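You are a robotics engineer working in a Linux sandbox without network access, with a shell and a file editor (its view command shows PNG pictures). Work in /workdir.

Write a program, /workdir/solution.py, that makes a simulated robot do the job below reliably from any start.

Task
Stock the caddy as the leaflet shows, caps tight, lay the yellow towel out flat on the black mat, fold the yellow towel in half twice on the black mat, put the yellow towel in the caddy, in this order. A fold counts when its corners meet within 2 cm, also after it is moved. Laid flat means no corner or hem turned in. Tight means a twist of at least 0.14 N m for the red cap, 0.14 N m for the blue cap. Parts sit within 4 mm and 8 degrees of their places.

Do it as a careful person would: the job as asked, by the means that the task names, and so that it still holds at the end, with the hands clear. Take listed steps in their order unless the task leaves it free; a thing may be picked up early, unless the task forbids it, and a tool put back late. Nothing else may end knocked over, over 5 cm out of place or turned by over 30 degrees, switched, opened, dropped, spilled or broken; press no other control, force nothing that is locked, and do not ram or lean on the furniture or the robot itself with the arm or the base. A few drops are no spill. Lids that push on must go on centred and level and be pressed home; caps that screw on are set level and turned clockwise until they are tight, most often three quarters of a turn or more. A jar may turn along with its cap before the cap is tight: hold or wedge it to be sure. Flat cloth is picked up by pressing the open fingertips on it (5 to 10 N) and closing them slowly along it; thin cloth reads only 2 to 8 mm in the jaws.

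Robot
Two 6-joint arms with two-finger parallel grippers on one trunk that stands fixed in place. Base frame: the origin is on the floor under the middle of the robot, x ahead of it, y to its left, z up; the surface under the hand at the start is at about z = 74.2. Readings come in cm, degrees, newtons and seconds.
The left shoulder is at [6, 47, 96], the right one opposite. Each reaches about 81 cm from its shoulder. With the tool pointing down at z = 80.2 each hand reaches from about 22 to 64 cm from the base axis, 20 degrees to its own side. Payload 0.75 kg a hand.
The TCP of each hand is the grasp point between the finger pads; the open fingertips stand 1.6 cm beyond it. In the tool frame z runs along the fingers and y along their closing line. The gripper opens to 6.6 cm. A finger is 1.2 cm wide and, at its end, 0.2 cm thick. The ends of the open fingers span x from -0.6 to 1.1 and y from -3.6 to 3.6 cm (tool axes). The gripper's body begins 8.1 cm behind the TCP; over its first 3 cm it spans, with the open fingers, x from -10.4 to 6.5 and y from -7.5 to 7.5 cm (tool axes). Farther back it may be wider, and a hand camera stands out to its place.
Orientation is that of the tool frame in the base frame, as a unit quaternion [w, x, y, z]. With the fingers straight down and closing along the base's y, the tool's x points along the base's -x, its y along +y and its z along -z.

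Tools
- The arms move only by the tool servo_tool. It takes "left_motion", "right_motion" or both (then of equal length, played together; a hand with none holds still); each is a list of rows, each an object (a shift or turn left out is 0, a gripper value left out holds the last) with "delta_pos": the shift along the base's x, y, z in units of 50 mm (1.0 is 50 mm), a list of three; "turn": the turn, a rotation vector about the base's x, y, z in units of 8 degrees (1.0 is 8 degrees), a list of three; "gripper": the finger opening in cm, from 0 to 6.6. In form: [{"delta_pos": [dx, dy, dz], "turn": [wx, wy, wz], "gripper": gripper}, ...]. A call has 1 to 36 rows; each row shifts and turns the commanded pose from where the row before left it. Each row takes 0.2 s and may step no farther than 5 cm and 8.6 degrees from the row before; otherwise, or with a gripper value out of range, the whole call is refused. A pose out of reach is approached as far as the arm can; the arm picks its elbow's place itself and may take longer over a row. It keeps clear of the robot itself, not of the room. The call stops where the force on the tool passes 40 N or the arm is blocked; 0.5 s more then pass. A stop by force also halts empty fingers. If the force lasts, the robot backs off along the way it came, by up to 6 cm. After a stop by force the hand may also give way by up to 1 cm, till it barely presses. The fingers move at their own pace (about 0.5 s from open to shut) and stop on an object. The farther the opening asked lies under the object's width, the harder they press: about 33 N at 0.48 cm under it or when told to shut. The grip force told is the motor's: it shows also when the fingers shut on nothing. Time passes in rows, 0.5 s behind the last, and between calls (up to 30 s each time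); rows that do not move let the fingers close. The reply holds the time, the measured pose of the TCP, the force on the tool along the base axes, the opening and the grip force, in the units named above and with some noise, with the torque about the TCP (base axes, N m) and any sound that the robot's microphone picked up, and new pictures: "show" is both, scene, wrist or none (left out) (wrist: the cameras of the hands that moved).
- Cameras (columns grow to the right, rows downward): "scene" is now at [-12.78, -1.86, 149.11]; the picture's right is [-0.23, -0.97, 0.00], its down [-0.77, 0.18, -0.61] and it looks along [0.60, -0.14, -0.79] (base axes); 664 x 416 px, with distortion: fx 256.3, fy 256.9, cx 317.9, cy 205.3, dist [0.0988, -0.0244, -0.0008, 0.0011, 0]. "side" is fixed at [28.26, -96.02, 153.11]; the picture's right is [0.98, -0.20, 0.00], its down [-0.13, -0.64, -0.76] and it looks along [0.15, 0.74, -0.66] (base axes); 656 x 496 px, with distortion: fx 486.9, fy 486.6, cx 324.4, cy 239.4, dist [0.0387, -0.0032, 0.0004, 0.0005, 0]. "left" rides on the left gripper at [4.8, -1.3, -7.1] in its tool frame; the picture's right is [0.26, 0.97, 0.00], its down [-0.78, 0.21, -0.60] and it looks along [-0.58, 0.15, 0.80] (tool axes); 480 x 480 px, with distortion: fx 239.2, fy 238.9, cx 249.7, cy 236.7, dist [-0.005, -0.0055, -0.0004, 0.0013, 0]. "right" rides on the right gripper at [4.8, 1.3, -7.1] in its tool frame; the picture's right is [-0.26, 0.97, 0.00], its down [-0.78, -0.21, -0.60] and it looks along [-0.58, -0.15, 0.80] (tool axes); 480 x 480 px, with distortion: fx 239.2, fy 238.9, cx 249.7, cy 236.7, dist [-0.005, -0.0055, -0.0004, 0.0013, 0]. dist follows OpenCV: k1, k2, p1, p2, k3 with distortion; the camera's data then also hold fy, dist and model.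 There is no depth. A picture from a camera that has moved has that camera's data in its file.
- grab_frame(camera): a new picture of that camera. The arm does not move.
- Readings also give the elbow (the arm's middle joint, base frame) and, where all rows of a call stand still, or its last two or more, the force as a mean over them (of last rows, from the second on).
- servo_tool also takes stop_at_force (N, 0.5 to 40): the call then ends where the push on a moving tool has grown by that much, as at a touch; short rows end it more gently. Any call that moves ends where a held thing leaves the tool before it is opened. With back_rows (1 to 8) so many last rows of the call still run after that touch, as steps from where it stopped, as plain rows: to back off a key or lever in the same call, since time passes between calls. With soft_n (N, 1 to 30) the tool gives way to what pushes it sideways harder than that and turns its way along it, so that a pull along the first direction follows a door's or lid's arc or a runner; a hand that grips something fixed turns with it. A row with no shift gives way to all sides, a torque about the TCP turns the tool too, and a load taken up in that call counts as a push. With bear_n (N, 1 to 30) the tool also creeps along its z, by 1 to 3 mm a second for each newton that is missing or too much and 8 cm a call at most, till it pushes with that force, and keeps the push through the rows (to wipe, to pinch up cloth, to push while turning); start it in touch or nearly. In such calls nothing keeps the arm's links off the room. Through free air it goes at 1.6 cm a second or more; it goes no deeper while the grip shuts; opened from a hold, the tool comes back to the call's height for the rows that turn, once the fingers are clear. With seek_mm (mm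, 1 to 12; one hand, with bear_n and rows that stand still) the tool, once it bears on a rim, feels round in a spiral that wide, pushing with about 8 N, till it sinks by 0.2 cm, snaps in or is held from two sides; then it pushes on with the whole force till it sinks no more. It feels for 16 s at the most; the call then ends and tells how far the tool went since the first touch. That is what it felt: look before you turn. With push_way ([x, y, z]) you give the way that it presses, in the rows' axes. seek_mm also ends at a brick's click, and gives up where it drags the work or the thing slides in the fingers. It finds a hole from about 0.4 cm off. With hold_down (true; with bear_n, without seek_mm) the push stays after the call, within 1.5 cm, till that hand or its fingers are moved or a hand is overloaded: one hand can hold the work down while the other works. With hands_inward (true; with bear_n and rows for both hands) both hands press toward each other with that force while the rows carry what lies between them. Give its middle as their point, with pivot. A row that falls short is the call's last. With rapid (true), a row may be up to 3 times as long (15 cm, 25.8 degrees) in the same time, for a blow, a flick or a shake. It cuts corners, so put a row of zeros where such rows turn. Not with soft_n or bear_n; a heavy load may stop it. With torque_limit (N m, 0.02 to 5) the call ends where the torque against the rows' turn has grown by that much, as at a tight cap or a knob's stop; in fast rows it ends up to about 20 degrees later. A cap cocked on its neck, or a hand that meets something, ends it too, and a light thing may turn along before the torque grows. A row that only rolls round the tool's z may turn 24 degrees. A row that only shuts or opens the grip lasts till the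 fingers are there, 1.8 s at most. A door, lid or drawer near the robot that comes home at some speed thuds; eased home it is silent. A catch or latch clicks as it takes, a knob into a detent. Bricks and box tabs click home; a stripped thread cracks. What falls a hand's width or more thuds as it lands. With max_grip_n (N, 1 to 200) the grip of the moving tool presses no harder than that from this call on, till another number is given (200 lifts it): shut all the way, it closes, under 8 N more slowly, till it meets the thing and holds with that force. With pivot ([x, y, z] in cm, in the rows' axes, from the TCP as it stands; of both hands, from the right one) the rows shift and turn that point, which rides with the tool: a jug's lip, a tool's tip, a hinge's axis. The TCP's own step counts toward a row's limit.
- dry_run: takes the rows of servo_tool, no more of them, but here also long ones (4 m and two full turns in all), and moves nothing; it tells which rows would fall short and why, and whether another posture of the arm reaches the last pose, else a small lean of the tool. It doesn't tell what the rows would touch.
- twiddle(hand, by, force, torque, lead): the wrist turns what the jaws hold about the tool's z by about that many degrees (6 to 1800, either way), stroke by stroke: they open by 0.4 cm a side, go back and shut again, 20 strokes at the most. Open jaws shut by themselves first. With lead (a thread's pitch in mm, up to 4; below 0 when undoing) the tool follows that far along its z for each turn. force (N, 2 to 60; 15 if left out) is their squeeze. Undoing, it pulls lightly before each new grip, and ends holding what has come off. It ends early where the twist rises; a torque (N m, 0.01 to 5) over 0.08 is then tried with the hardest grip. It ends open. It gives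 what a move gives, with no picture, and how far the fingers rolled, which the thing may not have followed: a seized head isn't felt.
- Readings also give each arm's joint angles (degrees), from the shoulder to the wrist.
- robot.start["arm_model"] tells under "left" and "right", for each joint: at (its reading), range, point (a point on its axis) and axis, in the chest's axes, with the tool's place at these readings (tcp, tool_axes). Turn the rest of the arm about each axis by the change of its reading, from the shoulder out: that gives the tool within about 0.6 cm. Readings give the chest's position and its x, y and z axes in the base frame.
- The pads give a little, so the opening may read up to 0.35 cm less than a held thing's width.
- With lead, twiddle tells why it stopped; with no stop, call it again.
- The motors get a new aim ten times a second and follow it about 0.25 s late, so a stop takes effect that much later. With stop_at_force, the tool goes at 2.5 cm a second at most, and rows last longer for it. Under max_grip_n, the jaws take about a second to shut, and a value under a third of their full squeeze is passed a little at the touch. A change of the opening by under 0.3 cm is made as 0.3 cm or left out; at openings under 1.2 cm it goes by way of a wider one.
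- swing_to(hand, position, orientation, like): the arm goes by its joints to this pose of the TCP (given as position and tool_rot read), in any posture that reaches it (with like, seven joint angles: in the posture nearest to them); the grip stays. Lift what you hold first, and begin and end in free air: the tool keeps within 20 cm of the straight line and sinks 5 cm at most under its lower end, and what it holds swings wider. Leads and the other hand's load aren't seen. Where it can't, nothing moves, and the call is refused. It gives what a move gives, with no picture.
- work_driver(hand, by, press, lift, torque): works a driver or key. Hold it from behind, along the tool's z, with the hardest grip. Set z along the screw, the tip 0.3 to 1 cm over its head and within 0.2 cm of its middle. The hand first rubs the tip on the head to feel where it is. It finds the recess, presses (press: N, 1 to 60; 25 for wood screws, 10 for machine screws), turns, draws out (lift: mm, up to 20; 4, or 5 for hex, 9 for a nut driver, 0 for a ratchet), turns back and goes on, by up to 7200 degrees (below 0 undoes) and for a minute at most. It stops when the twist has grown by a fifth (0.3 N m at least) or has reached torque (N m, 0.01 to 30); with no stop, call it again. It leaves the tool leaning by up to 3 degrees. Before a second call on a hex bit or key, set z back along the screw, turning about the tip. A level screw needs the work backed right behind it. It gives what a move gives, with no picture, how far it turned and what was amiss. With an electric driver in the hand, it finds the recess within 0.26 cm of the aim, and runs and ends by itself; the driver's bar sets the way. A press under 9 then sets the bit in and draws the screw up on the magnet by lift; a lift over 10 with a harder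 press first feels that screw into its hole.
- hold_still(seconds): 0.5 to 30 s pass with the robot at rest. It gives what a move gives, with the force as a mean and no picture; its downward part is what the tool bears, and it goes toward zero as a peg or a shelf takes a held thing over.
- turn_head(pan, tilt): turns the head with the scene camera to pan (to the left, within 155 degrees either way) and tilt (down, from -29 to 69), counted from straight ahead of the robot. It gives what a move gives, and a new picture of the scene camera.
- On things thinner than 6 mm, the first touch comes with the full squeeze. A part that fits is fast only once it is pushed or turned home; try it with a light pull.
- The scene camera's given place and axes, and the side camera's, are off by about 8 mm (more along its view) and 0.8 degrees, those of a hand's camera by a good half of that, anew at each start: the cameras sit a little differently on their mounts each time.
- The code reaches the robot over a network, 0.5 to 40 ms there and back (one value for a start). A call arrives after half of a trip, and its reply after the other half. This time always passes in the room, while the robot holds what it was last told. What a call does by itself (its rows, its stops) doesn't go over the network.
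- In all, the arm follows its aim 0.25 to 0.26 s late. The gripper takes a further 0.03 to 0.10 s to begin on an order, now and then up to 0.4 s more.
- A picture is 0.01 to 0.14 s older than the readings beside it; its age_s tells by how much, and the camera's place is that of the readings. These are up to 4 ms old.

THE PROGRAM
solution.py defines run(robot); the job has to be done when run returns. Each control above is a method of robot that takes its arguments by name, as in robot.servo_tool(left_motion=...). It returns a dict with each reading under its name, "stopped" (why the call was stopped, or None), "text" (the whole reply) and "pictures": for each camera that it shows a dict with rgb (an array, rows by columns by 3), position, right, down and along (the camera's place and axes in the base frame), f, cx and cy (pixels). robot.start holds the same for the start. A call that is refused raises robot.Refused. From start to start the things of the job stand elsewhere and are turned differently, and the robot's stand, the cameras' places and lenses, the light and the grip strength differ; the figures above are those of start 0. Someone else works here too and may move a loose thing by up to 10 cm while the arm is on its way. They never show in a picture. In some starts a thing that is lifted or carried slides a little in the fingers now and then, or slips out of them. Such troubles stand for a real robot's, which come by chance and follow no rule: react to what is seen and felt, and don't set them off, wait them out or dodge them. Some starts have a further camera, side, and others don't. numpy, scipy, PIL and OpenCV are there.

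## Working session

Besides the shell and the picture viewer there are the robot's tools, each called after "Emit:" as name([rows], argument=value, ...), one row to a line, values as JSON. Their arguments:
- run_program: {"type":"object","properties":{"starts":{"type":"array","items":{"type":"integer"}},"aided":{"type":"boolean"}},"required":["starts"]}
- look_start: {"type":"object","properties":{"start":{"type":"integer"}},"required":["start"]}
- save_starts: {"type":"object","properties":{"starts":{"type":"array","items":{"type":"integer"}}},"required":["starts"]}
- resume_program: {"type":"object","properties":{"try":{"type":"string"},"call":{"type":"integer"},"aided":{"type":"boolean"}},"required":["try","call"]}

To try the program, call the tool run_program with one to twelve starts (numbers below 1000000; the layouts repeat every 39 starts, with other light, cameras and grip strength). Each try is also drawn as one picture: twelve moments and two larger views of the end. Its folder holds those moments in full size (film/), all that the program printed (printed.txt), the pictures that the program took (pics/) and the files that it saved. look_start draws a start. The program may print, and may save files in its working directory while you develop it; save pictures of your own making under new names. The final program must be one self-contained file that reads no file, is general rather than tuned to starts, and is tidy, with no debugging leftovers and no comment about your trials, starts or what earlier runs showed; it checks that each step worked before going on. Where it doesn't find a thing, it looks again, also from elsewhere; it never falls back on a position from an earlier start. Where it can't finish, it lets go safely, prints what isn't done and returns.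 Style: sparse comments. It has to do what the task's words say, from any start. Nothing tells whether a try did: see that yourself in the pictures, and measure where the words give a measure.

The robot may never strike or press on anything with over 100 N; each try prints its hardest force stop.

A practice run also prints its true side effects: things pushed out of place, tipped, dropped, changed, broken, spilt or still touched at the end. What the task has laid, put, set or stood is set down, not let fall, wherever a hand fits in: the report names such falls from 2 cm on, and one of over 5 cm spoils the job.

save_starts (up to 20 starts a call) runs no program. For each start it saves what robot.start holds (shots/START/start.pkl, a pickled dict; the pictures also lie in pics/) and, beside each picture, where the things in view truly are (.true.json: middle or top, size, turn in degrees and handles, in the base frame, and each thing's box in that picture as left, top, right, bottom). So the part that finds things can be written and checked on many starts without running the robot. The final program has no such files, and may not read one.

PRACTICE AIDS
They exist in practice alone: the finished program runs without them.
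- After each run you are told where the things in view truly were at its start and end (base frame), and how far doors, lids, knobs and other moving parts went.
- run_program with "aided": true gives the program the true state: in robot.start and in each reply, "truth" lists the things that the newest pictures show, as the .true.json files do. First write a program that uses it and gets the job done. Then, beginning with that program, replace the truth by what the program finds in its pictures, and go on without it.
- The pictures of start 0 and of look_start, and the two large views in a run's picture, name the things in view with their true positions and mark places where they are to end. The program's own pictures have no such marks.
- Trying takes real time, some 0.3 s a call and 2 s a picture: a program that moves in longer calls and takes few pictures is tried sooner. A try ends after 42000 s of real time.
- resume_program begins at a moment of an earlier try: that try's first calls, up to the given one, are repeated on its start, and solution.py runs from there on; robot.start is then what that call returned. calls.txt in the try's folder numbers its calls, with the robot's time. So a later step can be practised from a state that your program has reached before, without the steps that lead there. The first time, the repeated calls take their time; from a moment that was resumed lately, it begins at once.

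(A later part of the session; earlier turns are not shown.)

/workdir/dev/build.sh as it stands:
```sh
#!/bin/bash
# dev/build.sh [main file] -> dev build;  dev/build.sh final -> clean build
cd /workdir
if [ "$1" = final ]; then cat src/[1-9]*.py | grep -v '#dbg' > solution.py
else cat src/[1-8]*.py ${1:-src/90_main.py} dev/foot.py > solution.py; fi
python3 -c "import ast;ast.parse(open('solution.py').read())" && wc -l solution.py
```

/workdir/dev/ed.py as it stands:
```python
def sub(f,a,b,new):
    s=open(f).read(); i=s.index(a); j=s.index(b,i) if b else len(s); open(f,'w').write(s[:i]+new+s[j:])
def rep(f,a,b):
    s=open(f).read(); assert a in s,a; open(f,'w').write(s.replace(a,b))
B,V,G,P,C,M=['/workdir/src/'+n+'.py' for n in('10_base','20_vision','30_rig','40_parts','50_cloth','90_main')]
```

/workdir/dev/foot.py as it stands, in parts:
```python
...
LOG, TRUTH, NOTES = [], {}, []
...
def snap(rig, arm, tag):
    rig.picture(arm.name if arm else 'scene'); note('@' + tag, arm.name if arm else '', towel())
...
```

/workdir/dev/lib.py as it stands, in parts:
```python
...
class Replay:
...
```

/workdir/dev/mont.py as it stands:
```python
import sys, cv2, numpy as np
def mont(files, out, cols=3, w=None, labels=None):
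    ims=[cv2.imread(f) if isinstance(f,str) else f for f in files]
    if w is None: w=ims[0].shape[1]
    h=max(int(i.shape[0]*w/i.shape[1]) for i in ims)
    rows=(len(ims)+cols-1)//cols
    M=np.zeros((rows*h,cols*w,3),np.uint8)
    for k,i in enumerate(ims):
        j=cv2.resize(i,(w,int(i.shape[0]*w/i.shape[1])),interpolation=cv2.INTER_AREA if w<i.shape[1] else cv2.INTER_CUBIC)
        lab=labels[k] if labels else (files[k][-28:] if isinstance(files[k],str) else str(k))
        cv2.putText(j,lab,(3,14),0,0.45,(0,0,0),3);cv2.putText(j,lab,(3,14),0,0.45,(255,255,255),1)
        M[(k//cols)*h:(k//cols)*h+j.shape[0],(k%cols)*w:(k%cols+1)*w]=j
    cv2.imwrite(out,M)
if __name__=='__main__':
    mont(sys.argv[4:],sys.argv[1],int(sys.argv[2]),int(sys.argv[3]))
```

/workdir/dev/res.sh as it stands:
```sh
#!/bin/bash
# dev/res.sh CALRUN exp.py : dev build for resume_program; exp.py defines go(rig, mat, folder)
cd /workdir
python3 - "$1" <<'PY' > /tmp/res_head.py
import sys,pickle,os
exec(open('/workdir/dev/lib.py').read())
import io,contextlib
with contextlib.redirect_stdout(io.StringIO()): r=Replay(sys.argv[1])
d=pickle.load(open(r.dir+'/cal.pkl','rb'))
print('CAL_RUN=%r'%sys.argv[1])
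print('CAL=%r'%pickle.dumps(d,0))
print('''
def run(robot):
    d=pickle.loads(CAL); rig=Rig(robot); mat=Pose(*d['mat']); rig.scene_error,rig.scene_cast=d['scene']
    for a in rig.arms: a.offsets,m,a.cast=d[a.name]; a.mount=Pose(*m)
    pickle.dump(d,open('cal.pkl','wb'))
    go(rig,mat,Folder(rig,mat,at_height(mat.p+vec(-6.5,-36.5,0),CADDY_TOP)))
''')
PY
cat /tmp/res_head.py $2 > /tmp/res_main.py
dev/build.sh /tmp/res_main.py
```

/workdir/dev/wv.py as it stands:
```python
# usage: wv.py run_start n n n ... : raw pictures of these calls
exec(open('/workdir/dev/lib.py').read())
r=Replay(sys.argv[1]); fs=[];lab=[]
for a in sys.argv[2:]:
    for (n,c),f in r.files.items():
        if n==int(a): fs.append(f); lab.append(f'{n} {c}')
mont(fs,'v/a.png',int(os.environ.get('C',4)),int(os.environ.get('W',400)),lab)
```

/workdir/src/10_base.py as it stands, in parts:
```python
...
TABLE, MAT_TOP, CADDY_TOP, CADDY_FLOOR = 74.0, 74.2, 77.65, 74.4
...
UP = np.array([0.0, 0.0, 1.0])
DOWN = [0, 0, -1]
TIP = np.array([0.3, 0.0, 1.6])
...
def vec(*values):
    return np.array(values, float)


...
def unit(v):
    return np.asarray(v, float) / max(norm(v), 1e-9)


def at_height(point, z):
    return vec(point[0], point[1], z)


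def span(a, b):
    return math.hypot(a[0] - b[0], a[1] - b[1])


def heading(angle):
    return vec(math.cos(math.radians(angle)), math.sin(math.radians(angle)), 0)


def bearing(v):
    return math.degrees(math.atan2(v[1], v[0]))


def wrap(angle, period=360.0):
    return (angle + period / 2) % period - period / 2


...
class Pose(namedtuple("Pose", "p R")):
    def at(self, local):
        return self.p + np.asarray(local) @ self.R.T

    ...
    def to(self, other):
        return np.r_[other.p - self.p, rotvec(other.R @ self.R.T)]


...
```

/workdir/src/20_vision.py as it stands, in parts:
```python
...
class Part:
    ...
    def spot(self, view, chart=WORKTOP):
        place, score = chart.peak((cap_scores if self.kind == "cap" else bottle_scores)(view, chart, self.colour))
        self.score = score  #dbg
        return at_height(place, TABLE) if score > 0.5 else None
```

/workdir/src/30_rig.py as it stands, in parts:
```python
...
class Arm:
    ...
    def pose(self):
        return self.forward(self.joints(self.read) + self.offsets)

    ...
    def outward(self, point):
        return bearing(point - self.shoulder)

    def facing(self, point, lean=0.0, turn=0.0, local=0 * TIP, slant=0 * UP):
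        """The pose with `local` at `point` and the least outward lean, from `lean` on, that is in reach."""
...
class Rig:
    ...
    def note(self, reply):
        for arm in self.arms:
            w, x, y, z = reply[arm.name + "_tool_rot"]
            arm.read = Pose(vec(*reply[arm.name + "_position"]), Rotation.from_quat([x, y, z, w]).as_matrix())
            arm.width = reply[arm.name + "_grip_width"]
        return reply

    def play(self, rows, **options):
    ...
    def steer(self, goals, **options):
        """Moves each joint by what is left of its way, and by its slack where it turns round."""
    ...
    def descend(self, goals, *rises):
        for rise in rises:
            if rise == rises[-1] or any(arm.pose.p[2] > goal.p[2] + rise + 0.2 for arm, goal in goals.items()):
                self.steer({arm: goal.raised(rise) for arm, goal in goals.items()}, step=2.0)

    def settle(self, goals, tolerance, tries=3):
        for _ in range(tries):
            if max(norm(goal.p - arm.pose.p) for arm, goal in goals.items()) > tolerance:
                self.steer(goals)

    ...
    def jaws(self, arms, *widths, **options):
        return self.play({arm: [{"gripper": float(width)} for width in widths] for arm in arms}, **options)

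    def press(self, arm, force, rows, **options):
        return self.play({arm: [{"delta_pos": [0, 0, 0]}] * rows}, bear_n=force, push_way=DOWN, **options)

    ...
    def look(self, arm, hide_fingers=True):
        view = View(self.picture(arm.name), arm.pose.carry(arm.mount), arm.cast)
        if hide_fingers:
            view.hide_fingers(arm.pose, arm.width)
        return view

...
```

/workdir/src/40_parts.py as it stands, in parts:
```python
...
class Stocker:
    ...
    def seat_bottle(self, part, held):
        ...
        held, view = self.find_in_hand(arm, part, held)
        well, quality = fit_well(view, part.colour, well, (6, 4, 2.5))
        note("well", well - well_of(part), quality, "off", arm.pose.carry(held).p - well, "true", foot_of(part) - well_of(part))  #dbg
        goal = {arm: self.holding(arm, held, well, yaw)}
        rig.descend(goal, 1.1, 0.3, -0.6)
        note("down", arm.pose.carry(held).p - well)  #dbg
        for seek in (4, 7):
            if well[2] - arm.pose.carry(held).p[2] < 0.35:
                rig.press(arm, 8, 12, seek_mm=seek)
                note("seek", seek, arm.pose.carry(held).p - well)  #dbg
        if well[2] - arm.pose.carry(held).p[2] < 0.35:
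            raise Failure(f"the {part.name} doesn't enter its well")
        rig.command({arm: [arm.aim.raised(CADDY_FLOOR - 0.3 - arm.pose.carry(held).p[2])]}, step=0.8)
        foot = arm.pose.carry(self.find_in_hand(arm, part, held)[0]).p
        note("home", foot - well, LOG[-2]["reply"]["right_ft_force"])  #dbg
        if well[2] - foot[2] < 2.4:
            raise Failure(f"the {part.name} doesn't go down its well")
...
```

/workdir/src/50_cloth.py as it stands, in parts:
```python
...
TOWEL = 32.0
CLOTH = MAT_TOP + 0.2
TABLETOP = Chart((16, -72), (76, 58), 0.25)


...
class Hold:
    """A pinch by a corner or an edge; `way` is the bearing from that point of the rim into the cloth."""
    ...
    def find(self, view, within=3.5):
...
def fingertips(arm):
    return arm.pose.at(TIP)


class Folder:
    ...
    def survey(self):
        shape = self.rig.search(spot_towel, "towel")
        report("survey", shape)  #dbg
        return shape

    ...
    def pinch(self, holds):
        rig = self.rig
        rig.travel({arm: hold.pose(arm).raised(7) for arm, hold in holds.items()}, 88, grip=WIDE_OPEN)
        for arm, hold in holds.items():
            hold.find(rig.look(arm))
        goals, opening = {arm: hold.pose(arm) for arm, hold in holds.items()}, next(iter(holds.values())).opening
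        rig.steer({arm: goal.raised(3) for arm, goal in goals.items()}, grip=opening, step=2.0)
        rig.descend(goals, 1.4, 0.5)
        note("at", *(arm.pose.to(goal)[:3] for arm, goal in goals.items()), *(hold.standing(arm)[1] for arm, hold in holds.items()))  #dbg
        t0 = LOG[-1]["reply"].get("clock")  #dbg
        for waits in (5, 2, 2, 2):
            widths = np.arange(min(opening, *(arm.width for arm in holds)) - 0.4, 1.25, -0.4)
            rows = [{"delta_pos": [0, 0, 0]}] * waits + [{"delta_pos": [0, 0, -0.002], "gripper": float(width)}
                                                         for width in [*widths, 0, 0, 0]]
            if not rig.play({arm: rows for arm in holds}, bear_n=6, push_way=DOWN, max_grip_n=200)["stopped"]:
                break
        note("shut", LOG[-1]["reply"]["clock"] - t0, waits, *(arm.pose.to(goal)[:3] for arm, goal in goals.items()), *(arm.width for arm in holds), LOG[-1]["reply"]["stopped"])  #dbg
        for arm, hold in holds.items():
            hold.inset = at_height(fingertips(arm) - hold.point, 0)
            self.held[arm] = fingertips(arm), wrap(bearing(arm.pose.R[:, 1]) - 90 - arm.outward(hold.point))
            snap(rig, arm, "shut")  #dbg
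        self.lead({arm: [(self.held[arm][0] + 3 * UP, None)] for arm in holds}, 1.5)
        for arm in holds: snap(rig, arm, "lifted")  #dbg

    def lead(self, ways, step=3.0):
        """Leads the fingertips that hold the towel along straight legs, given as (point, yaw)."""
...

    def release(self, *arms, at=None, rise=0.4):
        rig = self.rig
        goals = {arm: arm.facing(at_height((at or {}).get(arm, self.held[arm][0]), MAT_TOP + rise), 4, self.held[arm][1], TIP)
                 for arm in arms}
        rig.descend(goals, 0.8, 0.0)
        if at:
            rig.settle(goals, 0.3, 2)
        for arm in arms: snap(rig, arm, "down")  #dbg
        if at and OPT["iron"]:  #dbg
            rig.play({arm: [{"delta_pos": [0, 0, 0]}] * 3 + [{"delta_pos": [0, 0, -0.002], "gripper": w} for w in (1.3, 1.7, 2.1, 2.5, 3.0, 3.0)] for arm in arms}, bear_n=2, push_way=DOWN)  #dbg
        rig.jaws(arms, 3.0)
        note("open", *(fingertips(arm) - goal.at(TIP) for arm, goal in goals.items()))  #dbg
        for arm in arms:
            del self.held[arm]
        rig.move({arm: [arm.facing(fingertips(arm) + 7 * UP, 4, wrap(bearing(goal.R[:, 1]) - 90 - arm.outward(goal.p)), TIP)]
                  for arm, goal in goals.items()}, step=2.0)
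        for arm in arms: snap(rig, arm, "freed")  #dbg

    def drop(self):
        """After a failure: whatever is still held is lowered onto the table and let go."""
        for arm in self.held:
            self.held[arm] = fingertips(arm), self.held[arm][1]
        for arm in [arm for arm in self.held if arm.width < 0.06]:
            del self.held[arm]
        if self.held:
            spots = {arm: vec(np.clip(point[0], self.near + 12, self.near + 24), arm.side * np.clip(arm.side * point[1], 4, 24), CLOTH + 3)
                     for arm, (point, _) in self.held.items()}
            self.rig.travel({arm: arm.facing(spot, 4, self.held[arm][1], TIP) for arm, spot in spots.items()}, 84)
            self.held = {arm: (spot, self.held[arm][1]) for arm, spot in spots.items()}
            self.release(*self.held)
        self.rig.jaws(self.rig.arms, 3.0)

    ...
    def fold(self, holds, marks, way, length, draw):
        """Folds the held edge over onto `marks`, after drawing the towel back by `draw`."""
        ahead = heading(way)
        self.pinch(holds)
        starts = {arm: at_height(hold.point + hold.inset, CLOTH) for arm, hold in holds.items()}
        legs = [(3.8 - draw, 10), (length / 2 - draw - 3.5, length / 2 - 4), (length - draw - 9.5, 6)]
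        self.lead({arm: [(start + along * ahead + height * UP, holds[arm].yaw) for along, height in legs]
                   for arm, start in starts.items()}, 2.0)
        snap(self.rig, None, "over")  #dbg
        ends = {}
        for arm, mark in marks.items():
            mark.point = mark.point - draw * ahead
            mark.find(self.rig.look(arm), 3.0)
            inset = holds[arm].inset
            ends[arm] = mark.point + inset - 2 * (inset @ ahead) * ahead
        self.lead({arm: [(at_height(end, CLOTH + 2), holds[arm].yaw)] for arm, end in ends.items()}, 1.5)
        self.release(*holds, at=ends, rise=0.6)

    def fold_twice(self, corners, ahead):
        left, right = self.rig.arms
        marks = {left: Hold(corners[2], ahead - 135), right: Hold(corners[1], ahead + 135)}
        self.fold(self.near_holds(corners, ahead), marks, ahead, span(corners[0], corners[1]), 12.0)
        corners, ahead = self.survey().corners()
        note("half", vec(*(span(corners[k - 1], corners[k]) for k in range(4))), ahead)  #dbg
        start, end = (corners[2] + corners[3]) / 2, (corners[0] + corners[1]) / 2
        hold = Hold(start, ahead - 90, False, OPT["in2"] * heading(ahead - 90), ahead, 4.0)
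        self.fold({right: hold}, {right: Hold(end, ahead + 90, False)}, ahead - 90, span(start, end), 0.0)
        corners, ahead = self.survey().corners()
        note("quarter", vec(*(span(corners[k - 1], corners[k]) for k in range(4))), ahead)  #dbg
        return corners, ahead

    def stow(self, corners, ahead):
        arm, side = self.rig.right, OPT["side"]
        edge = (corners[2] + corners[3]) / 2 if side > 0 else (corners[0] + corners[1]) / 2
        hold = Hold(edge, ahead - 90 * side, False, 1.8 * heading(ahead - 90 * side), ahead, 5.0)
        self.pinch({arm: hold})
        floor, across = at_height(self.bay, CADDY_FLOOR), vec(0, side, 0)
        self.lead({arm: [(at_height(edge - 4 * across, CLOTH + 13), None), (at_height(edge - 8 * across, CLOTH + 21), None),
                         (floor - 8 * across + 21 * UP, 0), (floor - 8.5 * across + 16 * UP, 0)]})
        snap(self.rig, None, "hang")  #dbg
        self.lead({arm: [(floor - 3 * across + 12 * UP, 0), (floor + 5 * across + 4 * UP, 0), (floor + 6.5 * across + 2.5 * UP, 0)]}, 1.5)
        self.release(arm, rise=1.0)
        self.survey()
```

View /workdir/v/a.png

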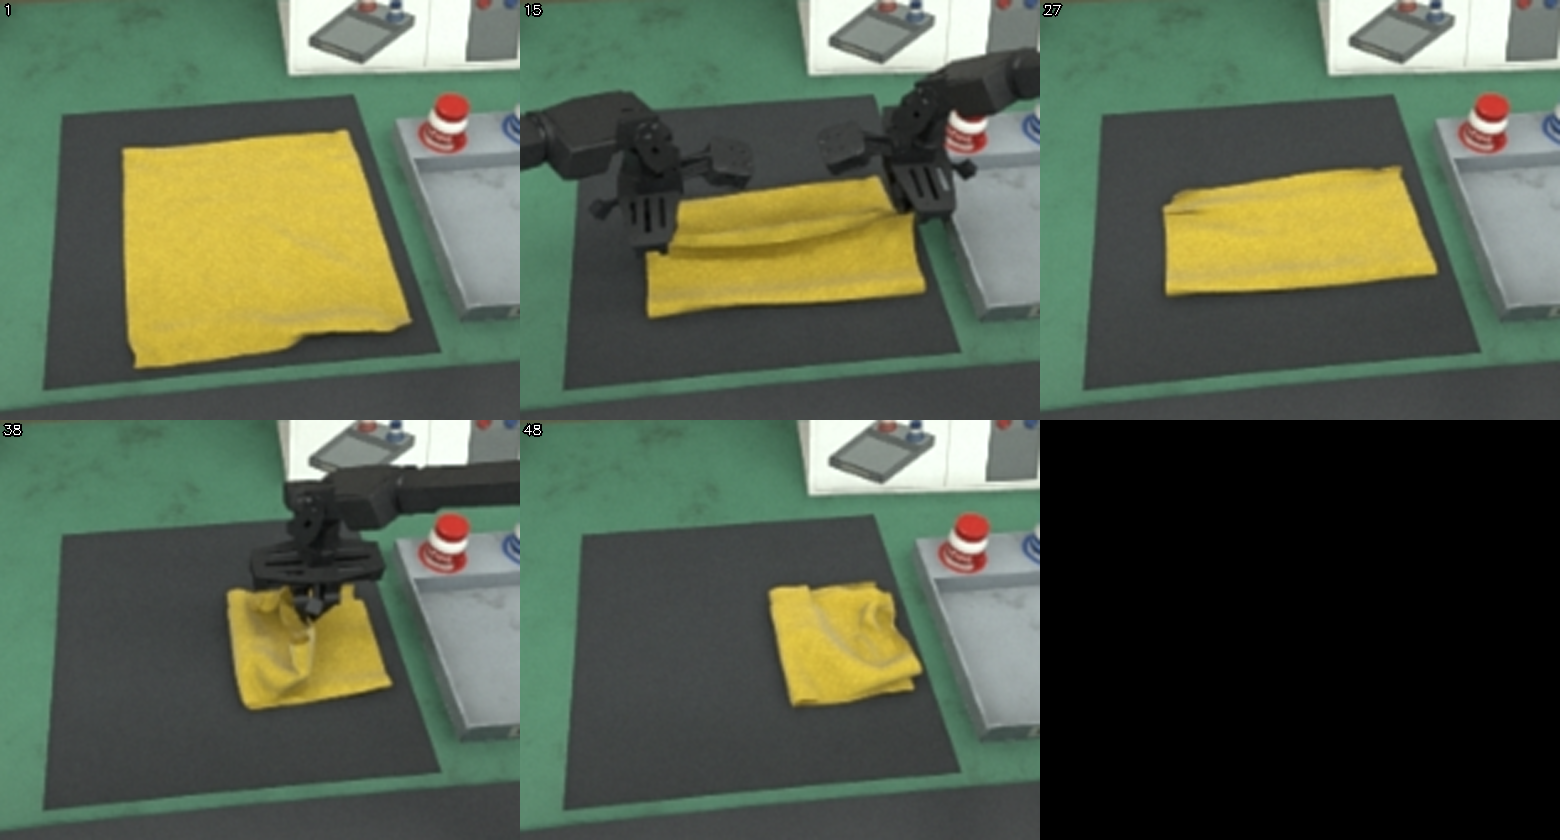

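```bash
cd /workdir
python3 - <<'EOF' >/dev/null
exec(open('/workdir/dev/lib.py').read())
ims=[];lab=[]
for s in (0,1,2,3,5,7,8,9,10,11):
    r=Replay(f'010_start{s}'); prev=''; k=0
    sec=False
    for l in open(r.dir+'/notes.txt'):
        w=l.split()
        if len(w)<2: continue
        if w[1]=='second': sec=True
        if w[1]=='FAIL': sec=False
        if w[1]=='@hang' and sec and k<2:
            n=int(w[0]); sec=False; k+=1
            ims.append(cv2.imread(r.files[n,'scene'])[150:340,190:420]); lab.append(f'{s}:{n}')
mont(ims,'v/a.png',5,320,lab)
EOF
```

```text
(no output)
```

View /workdir/v/a.png

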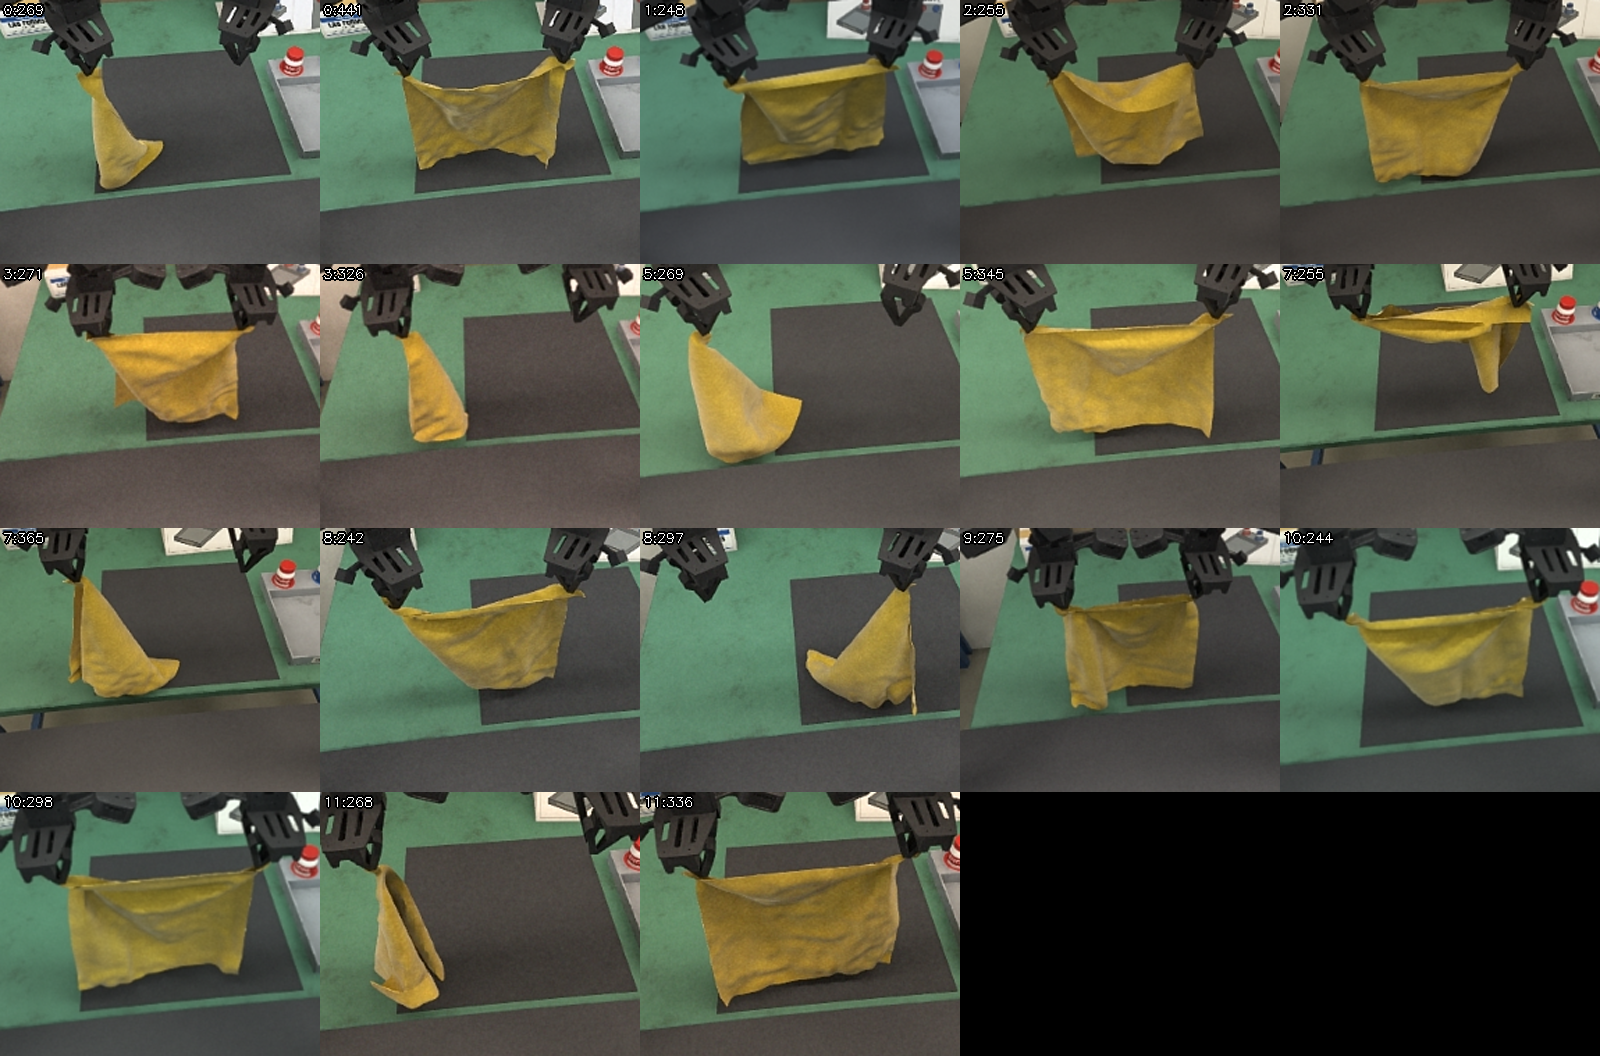

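```bash
cd /workdir && for p in 0:269 3:326 5:269 7:365 8:297 11:268 7:255; do s=${p%:*}; n=${p#*:}; echo == $p; awk -v n=$n '$1>=n-12 && $1<=n' runs/010_start$s/notes.txt | grep -E " second | find | shut | led " | cut -c1-150; done; echo; grep -h " shut " runs/010_start*/notes.txt | awk '{print ($0 ~ /stopped/) ? "stop" : "ok"}' | sort | uniq -c; grep -h FAIL runs/010_start*/notes.txt | cut -d' ' -f2- | cut -c1-90| sort | uniq -c | sort -rn
```

```text
== 0:269
258 second [36.50 -9.50 74.40] 16.07 119.27 26.72
260 find [-0.20 0.40 0.00] -9.13 93.54
264 shut 3.60 [-0.35 0.55 -0.39] 1.77 stopped in row 10 (right hand): the held thing left the tool; the commanded pose is now the measured one
266 led [38.41 -9.37 76.44] 0.22 2.08
268 led [26.86 9.12 108.12] [27.09 -15.15 108.74] 0.22 2.08
== 3:326
315 second [31.50 28.50 74.40] -10.66 152.01 51.08
317 find [-0.50 0.30 0.00] -0.01 133.77
321 shut 5.00 [-0.39 0.40 -0.02] 0.22 None
323 led [32.74 28.51 76.27] 1.61 0.22
325 led [25.81 11.66 108.70] [26.33 -17.28 109.60] 1.61 0.22
== 5:269
258 second [22.00 3.00 74.40] 21.43 144.41 30.87
260 find [-0.70 0.50 0.00] 5.92 144.53
264 shut 0.70 [0.06 -0.00 -1.26] 4.00 None
266 led [22.94 3.55 76.42] 0.17 4.00
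268 led [26.42 10.98 107.33] [26.14 -17.00 108.47] 0.17 4.00
== 7:365
354 second [26.50 3.75 74.40] 15.10 156.69 31.68
356 find [0.50 -0.60 0.00] 3.14 156.97
360 shut 1.90 [-0.26 0.02 -0.24] 3.39 stopped in row 6 (right hand): the held thing left the tool; the commanded pose is now the measured one
362 led [29.09 3.36 76.08] 0.22 3.62
364 led [31.85 11.11 107.81] [31.88 -16.79 109.01] 0.22 3.62
== 8:297
286 second [33.75 -13.50 74.40] 34.12 132.13 38.82
288 find [0.70 -0.80 0.00] 10.85 111.69
292 shut 4.30 [0.18 -0.77 -0.28] 0.20 None
294 led [35.52 -12.97 75.70] 1.62 0.20
296 led [28.12 10.91 108.97] [27.88 -17.34 108.03] 1.62 0.20
== 11:268
257 second [42.25 32.75 74.40] -17.15 98.22 57.26
259 find [-0.10 0.40 0.00] -9.04 93.73
263 shut 3.60 [-0.05 0.42 -0.18] 0.22 None
265 led [43.46 32.36 75.88] 2.09 0.22
267 led [26.46 11.58 108.65] [27.06 -17.05 109.16] 2.09 0.22
== 7:255
244 second [28.75 4.75 74.40] 11.39 167.79 29.41
246 find [-0.80 3.40 0.00] 5.65 164.64
250 shut 8.10 [-0.16 -0.43 -0.30] 0.61 None
252 led [30.06 8.36 74.77] 0.19 0.38
254 led [32.04 10.32 107.57] [31.81 -16.05 107.89] 0.19 0.38

     92 ok
     17 stop
      3 FAIL the towel is not in the fingers
      2 FAIL the blue cap is not in the fingers
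      2 FAIL stopped in row 2 (right hand): the held thing left the tool; the commanded pose is no
      2 FAIL stopped in row 2 (left hand): the held thing left the tool; the commanded pose is now
      1 FAIL the right hand can't reach the towel
      1 FAIL stopped in row 6 (left hand): the held thing left the tool; the commanded pose is now
      1 FAIL stopped in row 21 (right hand): the held thing left the tool; the commanded pose is n
      1 FAIL stopped in row 2 (right hand): the force on the tool passed its limit at 45 N (the re
      1 FAIL stopped in row 2 (right hand): the force on the tool passed its limit at 40 N (the re
      1 FAIL stopped in row 18 (left hand): the held thing left the tool; the commanded pose is no
      1 FAIL stopped in row 15 (left hand): the held thing left the tool; the commanded pose is no
      1 FAIL stopped in row 1 (right hand): the force on the tool passed its limit at 40 N (the re
```

```bash
cd /workdir && python3 - <<'EOF'
exec(open('/workdir/dev/ed.py').read())
sub(C,'        t0 = LOG[-1]["reply"].get("clock")  #dbg','        self.lead({arm: [(self.held[arm][0] + 3 * UP','''        t0 = LOG[-1]["reply"].get("clock")  #dbg
        rig.press(holds, 6, 4)
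        note("pressed", LOG[-1]["reply"]["clock"] - t0, *(arm.pose.to(goal)[:3] for arm, goal in goals.items()))  #dbg
        for arm, hold in holds.items():
            hold.inset = at_height(fingertips(arm) - hold.point, 0)
        for _ in range(4):
            widths = np.arange(min(opening, *(arm.width for arm in holds)) - 0.4, 1.25, -0.4)
            rows = [{"delta_pos": [0, 0, -0.002], "gripper": float(width)} for width in [*widths, 0, 0, 0, 0]]
            rig.play({arm: [{"delta_pos": [0, 0, 0]}] * 2 + rows for arm in holds}, bear_n=6, push_way=DOWN, max_grip_n=200)
            note("shut", LOG[-1]["reply"]["clock"] - t0, *(arm.pose.to(goal)[:3] for arm, goal in goals.items()), *(arm.width for arm in holds), LOG[-1]["reply"]["stopped"])  #dbg
            if all(arm.width < 1.2 for arm in holds):
                break
        for arm, hold in holds.items():
            self.held[arm] = fingertips(arm), wrap(bearing(arm.pose.R[:, 1]) - 90 - arm.outward(hold.point))
            snap(rig, arm, "shut")  #dbg
''')
rep(C,'''        for arm in holds: snap(rig, arm, "lifted")  #dbg\n''','')
rep(G,'''    def press(self, arm, force, rows, **options):
        return self.play({arm: [{"delta_pos": [0, 0, 0]}] * rows}, bear_n''','''    def press(self, arms, force, rows, **options):
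        return self.play({arm: [{"delta_pos": [0, 0, 0]}] * rows for arm in arms}, bear_n''')
s=open(P).read().replace('rig.press(arm,','rig.press([arm],'); open(P,'w').write(s)
sub(C,'    def release(self','    def drop(self','''    def release(self, *arms, at=None, rise=0.4, lift=7.0):
        rig = self.rig
        goals = {arm: arm.facing(at_height((at or {}).get(arm, self.held[arm][0]), MAT_TOP + rise), 4, self.held[arm][1], TIP)
                 for arm in arms}
        rig.descend(goals, 0.8, 0.0)
        if at:
            rig.settle(goals, 0.3, 2)
        for arm in arms: snap(rig, arm, "down")  #dbg
        rig.jaws(arms, RELEASE)
        note("open", *(fingertips(arm) - goal.at(TIP) for arm, goal in goals.items()))  #dbg
        for arm in arms:
            del self.held[arm]
        self.guide({arm: goal.at(TIP) + lift * UP for arm, goal in goals.items()})
        for arm in arms: snap(rig, arm, "freed")  #dbg

    def guide(self, points):
        """Takes empty fingertips to these points and keeps the way that they face."""
        self.rig.steer({arm: arm.facing(point, 4, wrap(bearing(arm.pose.R[:, 1]) - 90 - arm.outward(point)), TIP)
                        for arm, point in points.items()}, step=2.0)

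    def smooth(self, spots, way):
        """The hindmost finger pushes a raised hem over, along the bearing `way`, and pats it down at the spot."""
        ahead = heading(way)
        for back, height in ((3.2, 2.2), (1.6, 1.7), (0.4, 0.8)):
            self.guide({arm: at_height(spot, CLOTH + height) + (arm.width / 2 - back) * ahead for arm, spot in spots.items()})
            note("stroke", *(fingertips(arm) - spot - arm.width / 2 * ahead for arm, spot in spots.items()))  #dbg
        self.rig.press(spots, 2, 3)
        note("pat", *(fingertips(arm) - spot - arm.width / 2 * ahead for arm, spot in spots.items()))  #dbg
        for arm in spots: snap(self.rig, arm, "pat")  #dbg
        self.guide({arm: fingertips(arm) + 6 * UP for arm in spots})
        for arm in spots: snap(self.rig, arm, "patted")  #dbg

''')
rep(C,'CLOTH = MAT_TOP + 0.2\n','CLOTH = MAT_TOP + 0.2\nRELEASE = 3.0\n')
sub(C,'        ends = {}\n        for arm, mark','    def fold_twice','''        ends, spots = {}, {}
        for arm, mark in marks.items():
            mark.point = mark.point - draw * ahead
            mark.find(self.rig.look(arm), 3.0)
            inset = holds[arm].inset
            aside = inset - (inset @ ahead) * ahead
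            ends[arm] = mark.point + aside - (inset @ ahead + holds[arm].opening / 2) * ahead
            spots[arm] = mark.point + 1.1 * unit(aside) - 1.0 * ahead
            note("end", mark.point, inset, ends[arm])  #dbg
        self.lead({arm: [(at_height(end, CLOTH + 2), holds[arm].yaw)] for arm, end in ends.items()}, 1.5)
        self.release(*holds, at=ends, rise=0.8, lift=2.0)
        self.smooth(spots, way)

''')
sub(C,'    def stow(self',None,'''    def stow(self, corners, ahead):
        arm, across = self.rig.right, heading(ahead + 90)
        edge = (corners[0] + corners[1]) / 2
        hold = Hold(edge, ahead + 90, False, 1.3 * across, ahead, 4.0)
        self.pinch({arm: hold})
        floor, across = at_height(self.bay, CADDY_FLOOR), vec(0, 1, 0)
        self.lead({arm: [(at_height(edge + 3 * across, CLOTH + 7), None), (floor + 9 * across + 7.5 * UP, 0),
                         (floor + 5 * across + 3.5 * UP, 0)]}, 2.0)
        snap(self.rig, None, "hang")  #dbg
        self.lead({arm: [(floor + 2.0 * UP, 0), (floor - 5.5 * across + 1.8 * UP, 0)]}, 1.5)
        snap(self.rig, None, "hang")  #dbg
        self.release(arm, rise=1.0)
        self.survey()


''')
EOF
cat > dev/e1.py <<'EOF'
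def go(rig, mat, f):
    left, right = rig.arms
    corners, ahead = f.survey().corners()
    holds = {left: Hold(corners[3], ahead - 45, inset=0.9 * heading(ahead) + 1.1 * heading(ahead - 90), yaw=ahead - 90, opening=3.0),
             right: Hold(corners[0], ahead + 45, inset=0.6 * heading(ahead) + 1.1 * heading(ahead + 90), yaw=ahead + 90, opening=3.0)}
    marks = {left: Hold(corners[2], ahead - 135), right: Hold(corners[1], ahead + 135)}
    f.fold(holds, marks, ahead, span(corners[0], corners[1]), 10.0)
    corners, ahead = f.survey().corners()
    note("half", vec(*(span(corners[k - 1], corners[k]) for k in range(4))), ahead)
    hold = Hold(corners[2], ahead - 135, True, 1.1 * heading(ahead - 90) - 3.0 * heading(ahead), ahead, 3.4)
    f.fold({right: hold}, {right: Hold(corners[1], ahead + 135)}, ahead - 90, span(corners[1], corners[2]), 0.0)
    corners, ahead = f.survey().corners()
    note("quarter", vec(*(span(corners[k - 1], corners[k]) for k in range(4))), ahead)
    f.stow(corners, ahead)
EOF
dev/res.sh 010_start10 dev/e1.py
```

```text
1330 solution.py
```

Emit:
resume_program(try="010_start10", call=362, aided=true)

```text
start 10: the program ran to its end; ended at 587 s after 83 calls; force stops 0; side effects: none; picture: runs/012_start10/film.png
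truly, at the start (base frame, cm): red sample bottle middle [35.8, 30.6, 78.3], turned -122.0 degrees; blue sample bottle middle [26.2, 40.3, 78.3], turned 93.0 degrees; red cap middle [39.5, 40.9, 74.8], turned 38.0 degrees; blue cap middle [34.9, 22.8, 74.8], turned 152.0 degrees; yellow towel middle [56.1, 29.8, 76.0], its own corners [[50.7, 27.7, 74.1], [54.9, 18.0, 74.1], [56.7, 20.4, 75.0], [50.5, 41.0, 74.1]], 20% lying open; black mat top [44.5, -8.0, 74.2], turned -90.0 degrees; caddy top [38.0, -44.5, 74.4], turned -90.0 degrees
truly, at the end (base frame, cm): red sample bottle middle [52.7, -38.7, 78.7], turned 128.0 degrees; blue sample bottle middle [52.7, -50.3, 78.7], turned -71.0 degrees; red cap middle [52.7, -38.7, 82.8], turned -138.0 degrees; blue cap middle [52.7, -50.3, 82.9], turned 39.0 degrees; yellow towel middle [37.9, -40.8, 75.6], its own corners [[44.3, -48.4, 75.8], [42.6, -51.6, 74.6], [45.8, -51.0, 74.9], [46.9, -31.6, 77.8]], 29% lying open; black mat top [44.5, -8.0, 74.2], turned -90.0 degrees; caddy top [38.1, -44.5, 74.4], turned -90.0 degrees; caddy middle [41.6, -44.5, 75.8], turned -90.0 degrees
```

```bash
cd /workdir; cat runs/012*/notes.txt | cut -c1-200
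```

```text
1 @survey 1071.62 open 0.97 top 75.8 own [[56.9,5.1,74.9],[24.9,4.1,74.3],[27.3,-27.5,74.4],[57.3,-27.0,74.9]]
3 find [-0.10 -0.10 0.00] -1.54 103.09
4 find [-0.20 -0.20 0.00] 4.35 119.83
7 at [0.03 0.01 -0.45] [0.01 -0.03 -0.46] 0.00 0.00
8 pressed 1.30 [-0.06 0.09 -0.17] [-0.12 -0.12 -0.25]
9 shut 9.80 [-0.69 0.24 -0.23] [-0.71 -0.26 -0.29] 0.33 0.30 None
10 @shut left open 0.96 top 75.8 own [[56.5,5.2,74.8],[26.6,3.7,74.3],[28.2,-27.3,74.6],[57.2,-27.0,74.8]]
11 @shut right open 0.96 top 75.8 own [[56.5,5.2,74.8],[26.6,3.7,74.3],[28.2,-27.3,74.6],[57.2,-27.0,74.8]]
12 led [26.91 3.29 75.55] [28.28 -26.54 76.46] 0.26 0.30
13 led [37.42 2.93 79.75] [38.40 -26.59 79.79] 0.26 0.30
14 @over  open 0.55 top 80.9 own [[47.8,5.1,74.8],[36.8,4.1,79.6],[38.0,-27.8,80.0],[49.2,-26.6,74.9]]
15 find [0.50 0.40 0.00] 0.74 93.92
15 end [49.00 4.40 74.40] [0.95 -1.19 0.00] [46.55 3.21 74.40]
16 find [2.10 0.80 0.00] 7.50 110.01
16 end [50.10 -26.70 74.40] [0.72 1.22 0.00] [47.88 -25.48 74.40]
17 led [46.32 3.43 75.50] [47.37 -25.82 75.66] 0.26 0.30
19 @down left open 0.46 top 76.5 own [[47.8,5.1,74.9],[46.0,4.4,74.9],[47.5,-26.6,75.1],[49.3,-27.1,74.3]]
20 @down right open 0.46 top 76.4 own [[47.8,5.1,74.9],[46.0,4.4,74.9],[47.5,-26.6,75.1],[49.3,-27.1,74.3]]
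21 open [0.22 -0.16 -0.08] [0.21 0.09 -0.05]
23 @freed left open 0.48 top 77.8 own [[47.9,5.1,74.7],[46.4,4.3,76.3],[47.4,-25.4,77.8],[49.3,-27.1,74.4]]
24 @freed right open 0.48 top 77.8 own [[47.9,5.1,74.7],[46.4,4.3,76.3],[47.4,-25.4,77.8],[49.3,-27.1,74.4]]
25 stroke [-3.35 0.06 2.10] [-3.40 -0.11 2.08]
26 stroke [-1.45 -0.14 2.67] [-1.63 0.20 2.12]
27 stroke [-0.61 0.10 0.44] [-0.30 0.09 0.91]
28 pat [-0.50 0.02 0.31] [-0.36 0.04 0.62]
29 @pat left open 0.48 top 77.3 own [[47.9,5.1,74.3],[46.9,4.6,75.8],[50.2,-25.3,77.3],[49.3,-27.1,74.3]]
30 @pat right open 0.48 top 77.3 own [[47.9,5.1,74.3],[46.9,4.6,75.8],[50.1,-25.3,77.3],[49.3,-27.1,74.3]]
32 @patted left open 0.48 top 77.3 own [[47.9,5.1,74.5],[46.6,4.5,76.2],[50.1,-25.3,77.3],[49.3,-27.1,74.4]]
33 @patted right open 0.48 top 77.3 own [[47.9,5.1,74.5],[46.6,4.5,76.2],[50.1,-25.3,77.3],[49.3,-27.1,74.4]]
35 @survey 551.69 open 0.48 top 77.3 own [[47.9,5.1,74.5],[46.6,4.5,76.2],[50.1,-25.3,77.3],[49.3,-27.1,74.4]]
35 half [32.60 16.37 31.54 14.52] 3.65
37 find [0.80 -0.20 0.00] 0.39 111.50
40 at [0.06 -0.09 -0.69] 19.20
41 pressed 1.30 [-0.19 -0.38 -0.69]
42 shut 8.80 [-0.84 -0.31 -0.71] 0.48 None
43 @shut right open 0.5 top 76.5 own [[47.9,4.8,74.3],[46.3,4.1,76.3],[51.9,-25.5,74.7],[49.3,-27.1,74.4]]
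44 led [46.63 3.54 76.59] 0.26
45 led [46.98 -18.29 78.32] 0.26
46 @over  open 0.3 top 79.9 own [[48.0,-17.2,78.0],[47.7,-18.0,79.5],[51.9,-25.5,74.7],[49.3,-27.1,74.4]]
47 find [-1.20 -0.30 0.00] 18.91 96.35
47 end [51.05 -26.55 74.40] [-2.72 -0.90 0.00] [48.13 -24.31 74.40]
48 led [47.62 -23.83 75.05] 0.22
51 @down right open 0.27 top 78.4 own [[48.9,-23.2,75.6],[49.2,-24.5,76.1],[52.5,-26.1,75.1],[49.3,-27.2,74.3]]
52 open [-0.10 0.05 0.03]
54 @freed right open 0.27 top 78.2 own [[49.4,-22.5,75.4],[49.1,-25.6,75.1],[52.5,-26.1,75.0],[49.3,-27.1,74.3]]
55 stroke [-0.09 3.21 2.65]
56 stroke [0.04 1.59 1.78]
57 stroke [0.07 0.50 0.80]
58 pat [0.01 0.47 0.51]
59 @pat right open 0.27 top 78.3 own [[49.4,-23.3,75.6],[49.6,-26.6,74.4],[52.4,-26.1,75.2],[49.3,-27.2,74.3]]
61 @patted right open 0.27 top 78.2 own [[49.3,-23.5,75.6],[49.2,-26.5,74.7],[52.5,-26.1,75.1],[49.3,-27.1,74.3]]
63 @survey 302.38 open 0.27 top 78.2 own [[49.3,-23.5,75.6],[49.2,-26.5,74.7],[52.5,-26.1,75.1],[49.3,-27.1,74.3]]
63 quarter [16.16 17.34 15.10 17.77] 5.39
65 find [0.00 -0.20 0.00] -3.64 186.62
68 at [-0.09 0.03 -0.61] 0.00
69 pressed 1.30 [-0.15 -0.00 -0.54]
70 shut 5.00 [-0.29 0.05 -0.59] 0.63 None
71 @shut right open 0.27 top 78.9 own [[49.5,-23.9,75.9],[49.2,-26.7,74.5],[52.4,-26.2,75.1],[49.3,-27.2,74.3]]
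72 led [44.20 -26.66 76.10] 0.30
73 led [38.22 -39.68 77.95] 0.30
74 @hang  open 0.28 top 81.7 own [[44.2,-38.9,77.4],[42.1,-41.2,77.1],[45.6,-41.3,76.2],[50.1,-26.2,74.4]]
75 led [37.86 -50.16 75.86] 0.30
76 @hang  open 0.29 top 79.1 own [[43.9,-48.5,75.9],[41.9,-51.4,75.0],[45.6,-51.0,75.1],[47.0,-31.6,77.7]]
78 @down right open 0.29 top 79.1 own [[44.3,-48.4,75.7],[42.5,-51.5,74.7],[45.8,-51.0,74.8],[47.0,-31.6,77.8]]
79 open [0.21 -0.11 0.13]
81 @freed right open 0.29 top 79.1 own [[44.3,-48.4,75.8],[42.6,-51.6,74.6],[45.8,-51.0,74.9],[46.9,-31.6,77.8]]
83 @survey 284.19 open 0.29 top 79.1 own [[44.3,-48.4,75.8],[42.6,-51.6,74.6],[45.8,-51.0,74.9],[46.9,-31.6,77.8]]
```

```bash
cd /workdir
C=5 W=320 python3 dev/wv.py 012_start10 10 11 19 20 23 24 29 30 32 33 37 43 47 51 54 59 61 65 71 81 >/dev/null
```

```text
(no output)
```

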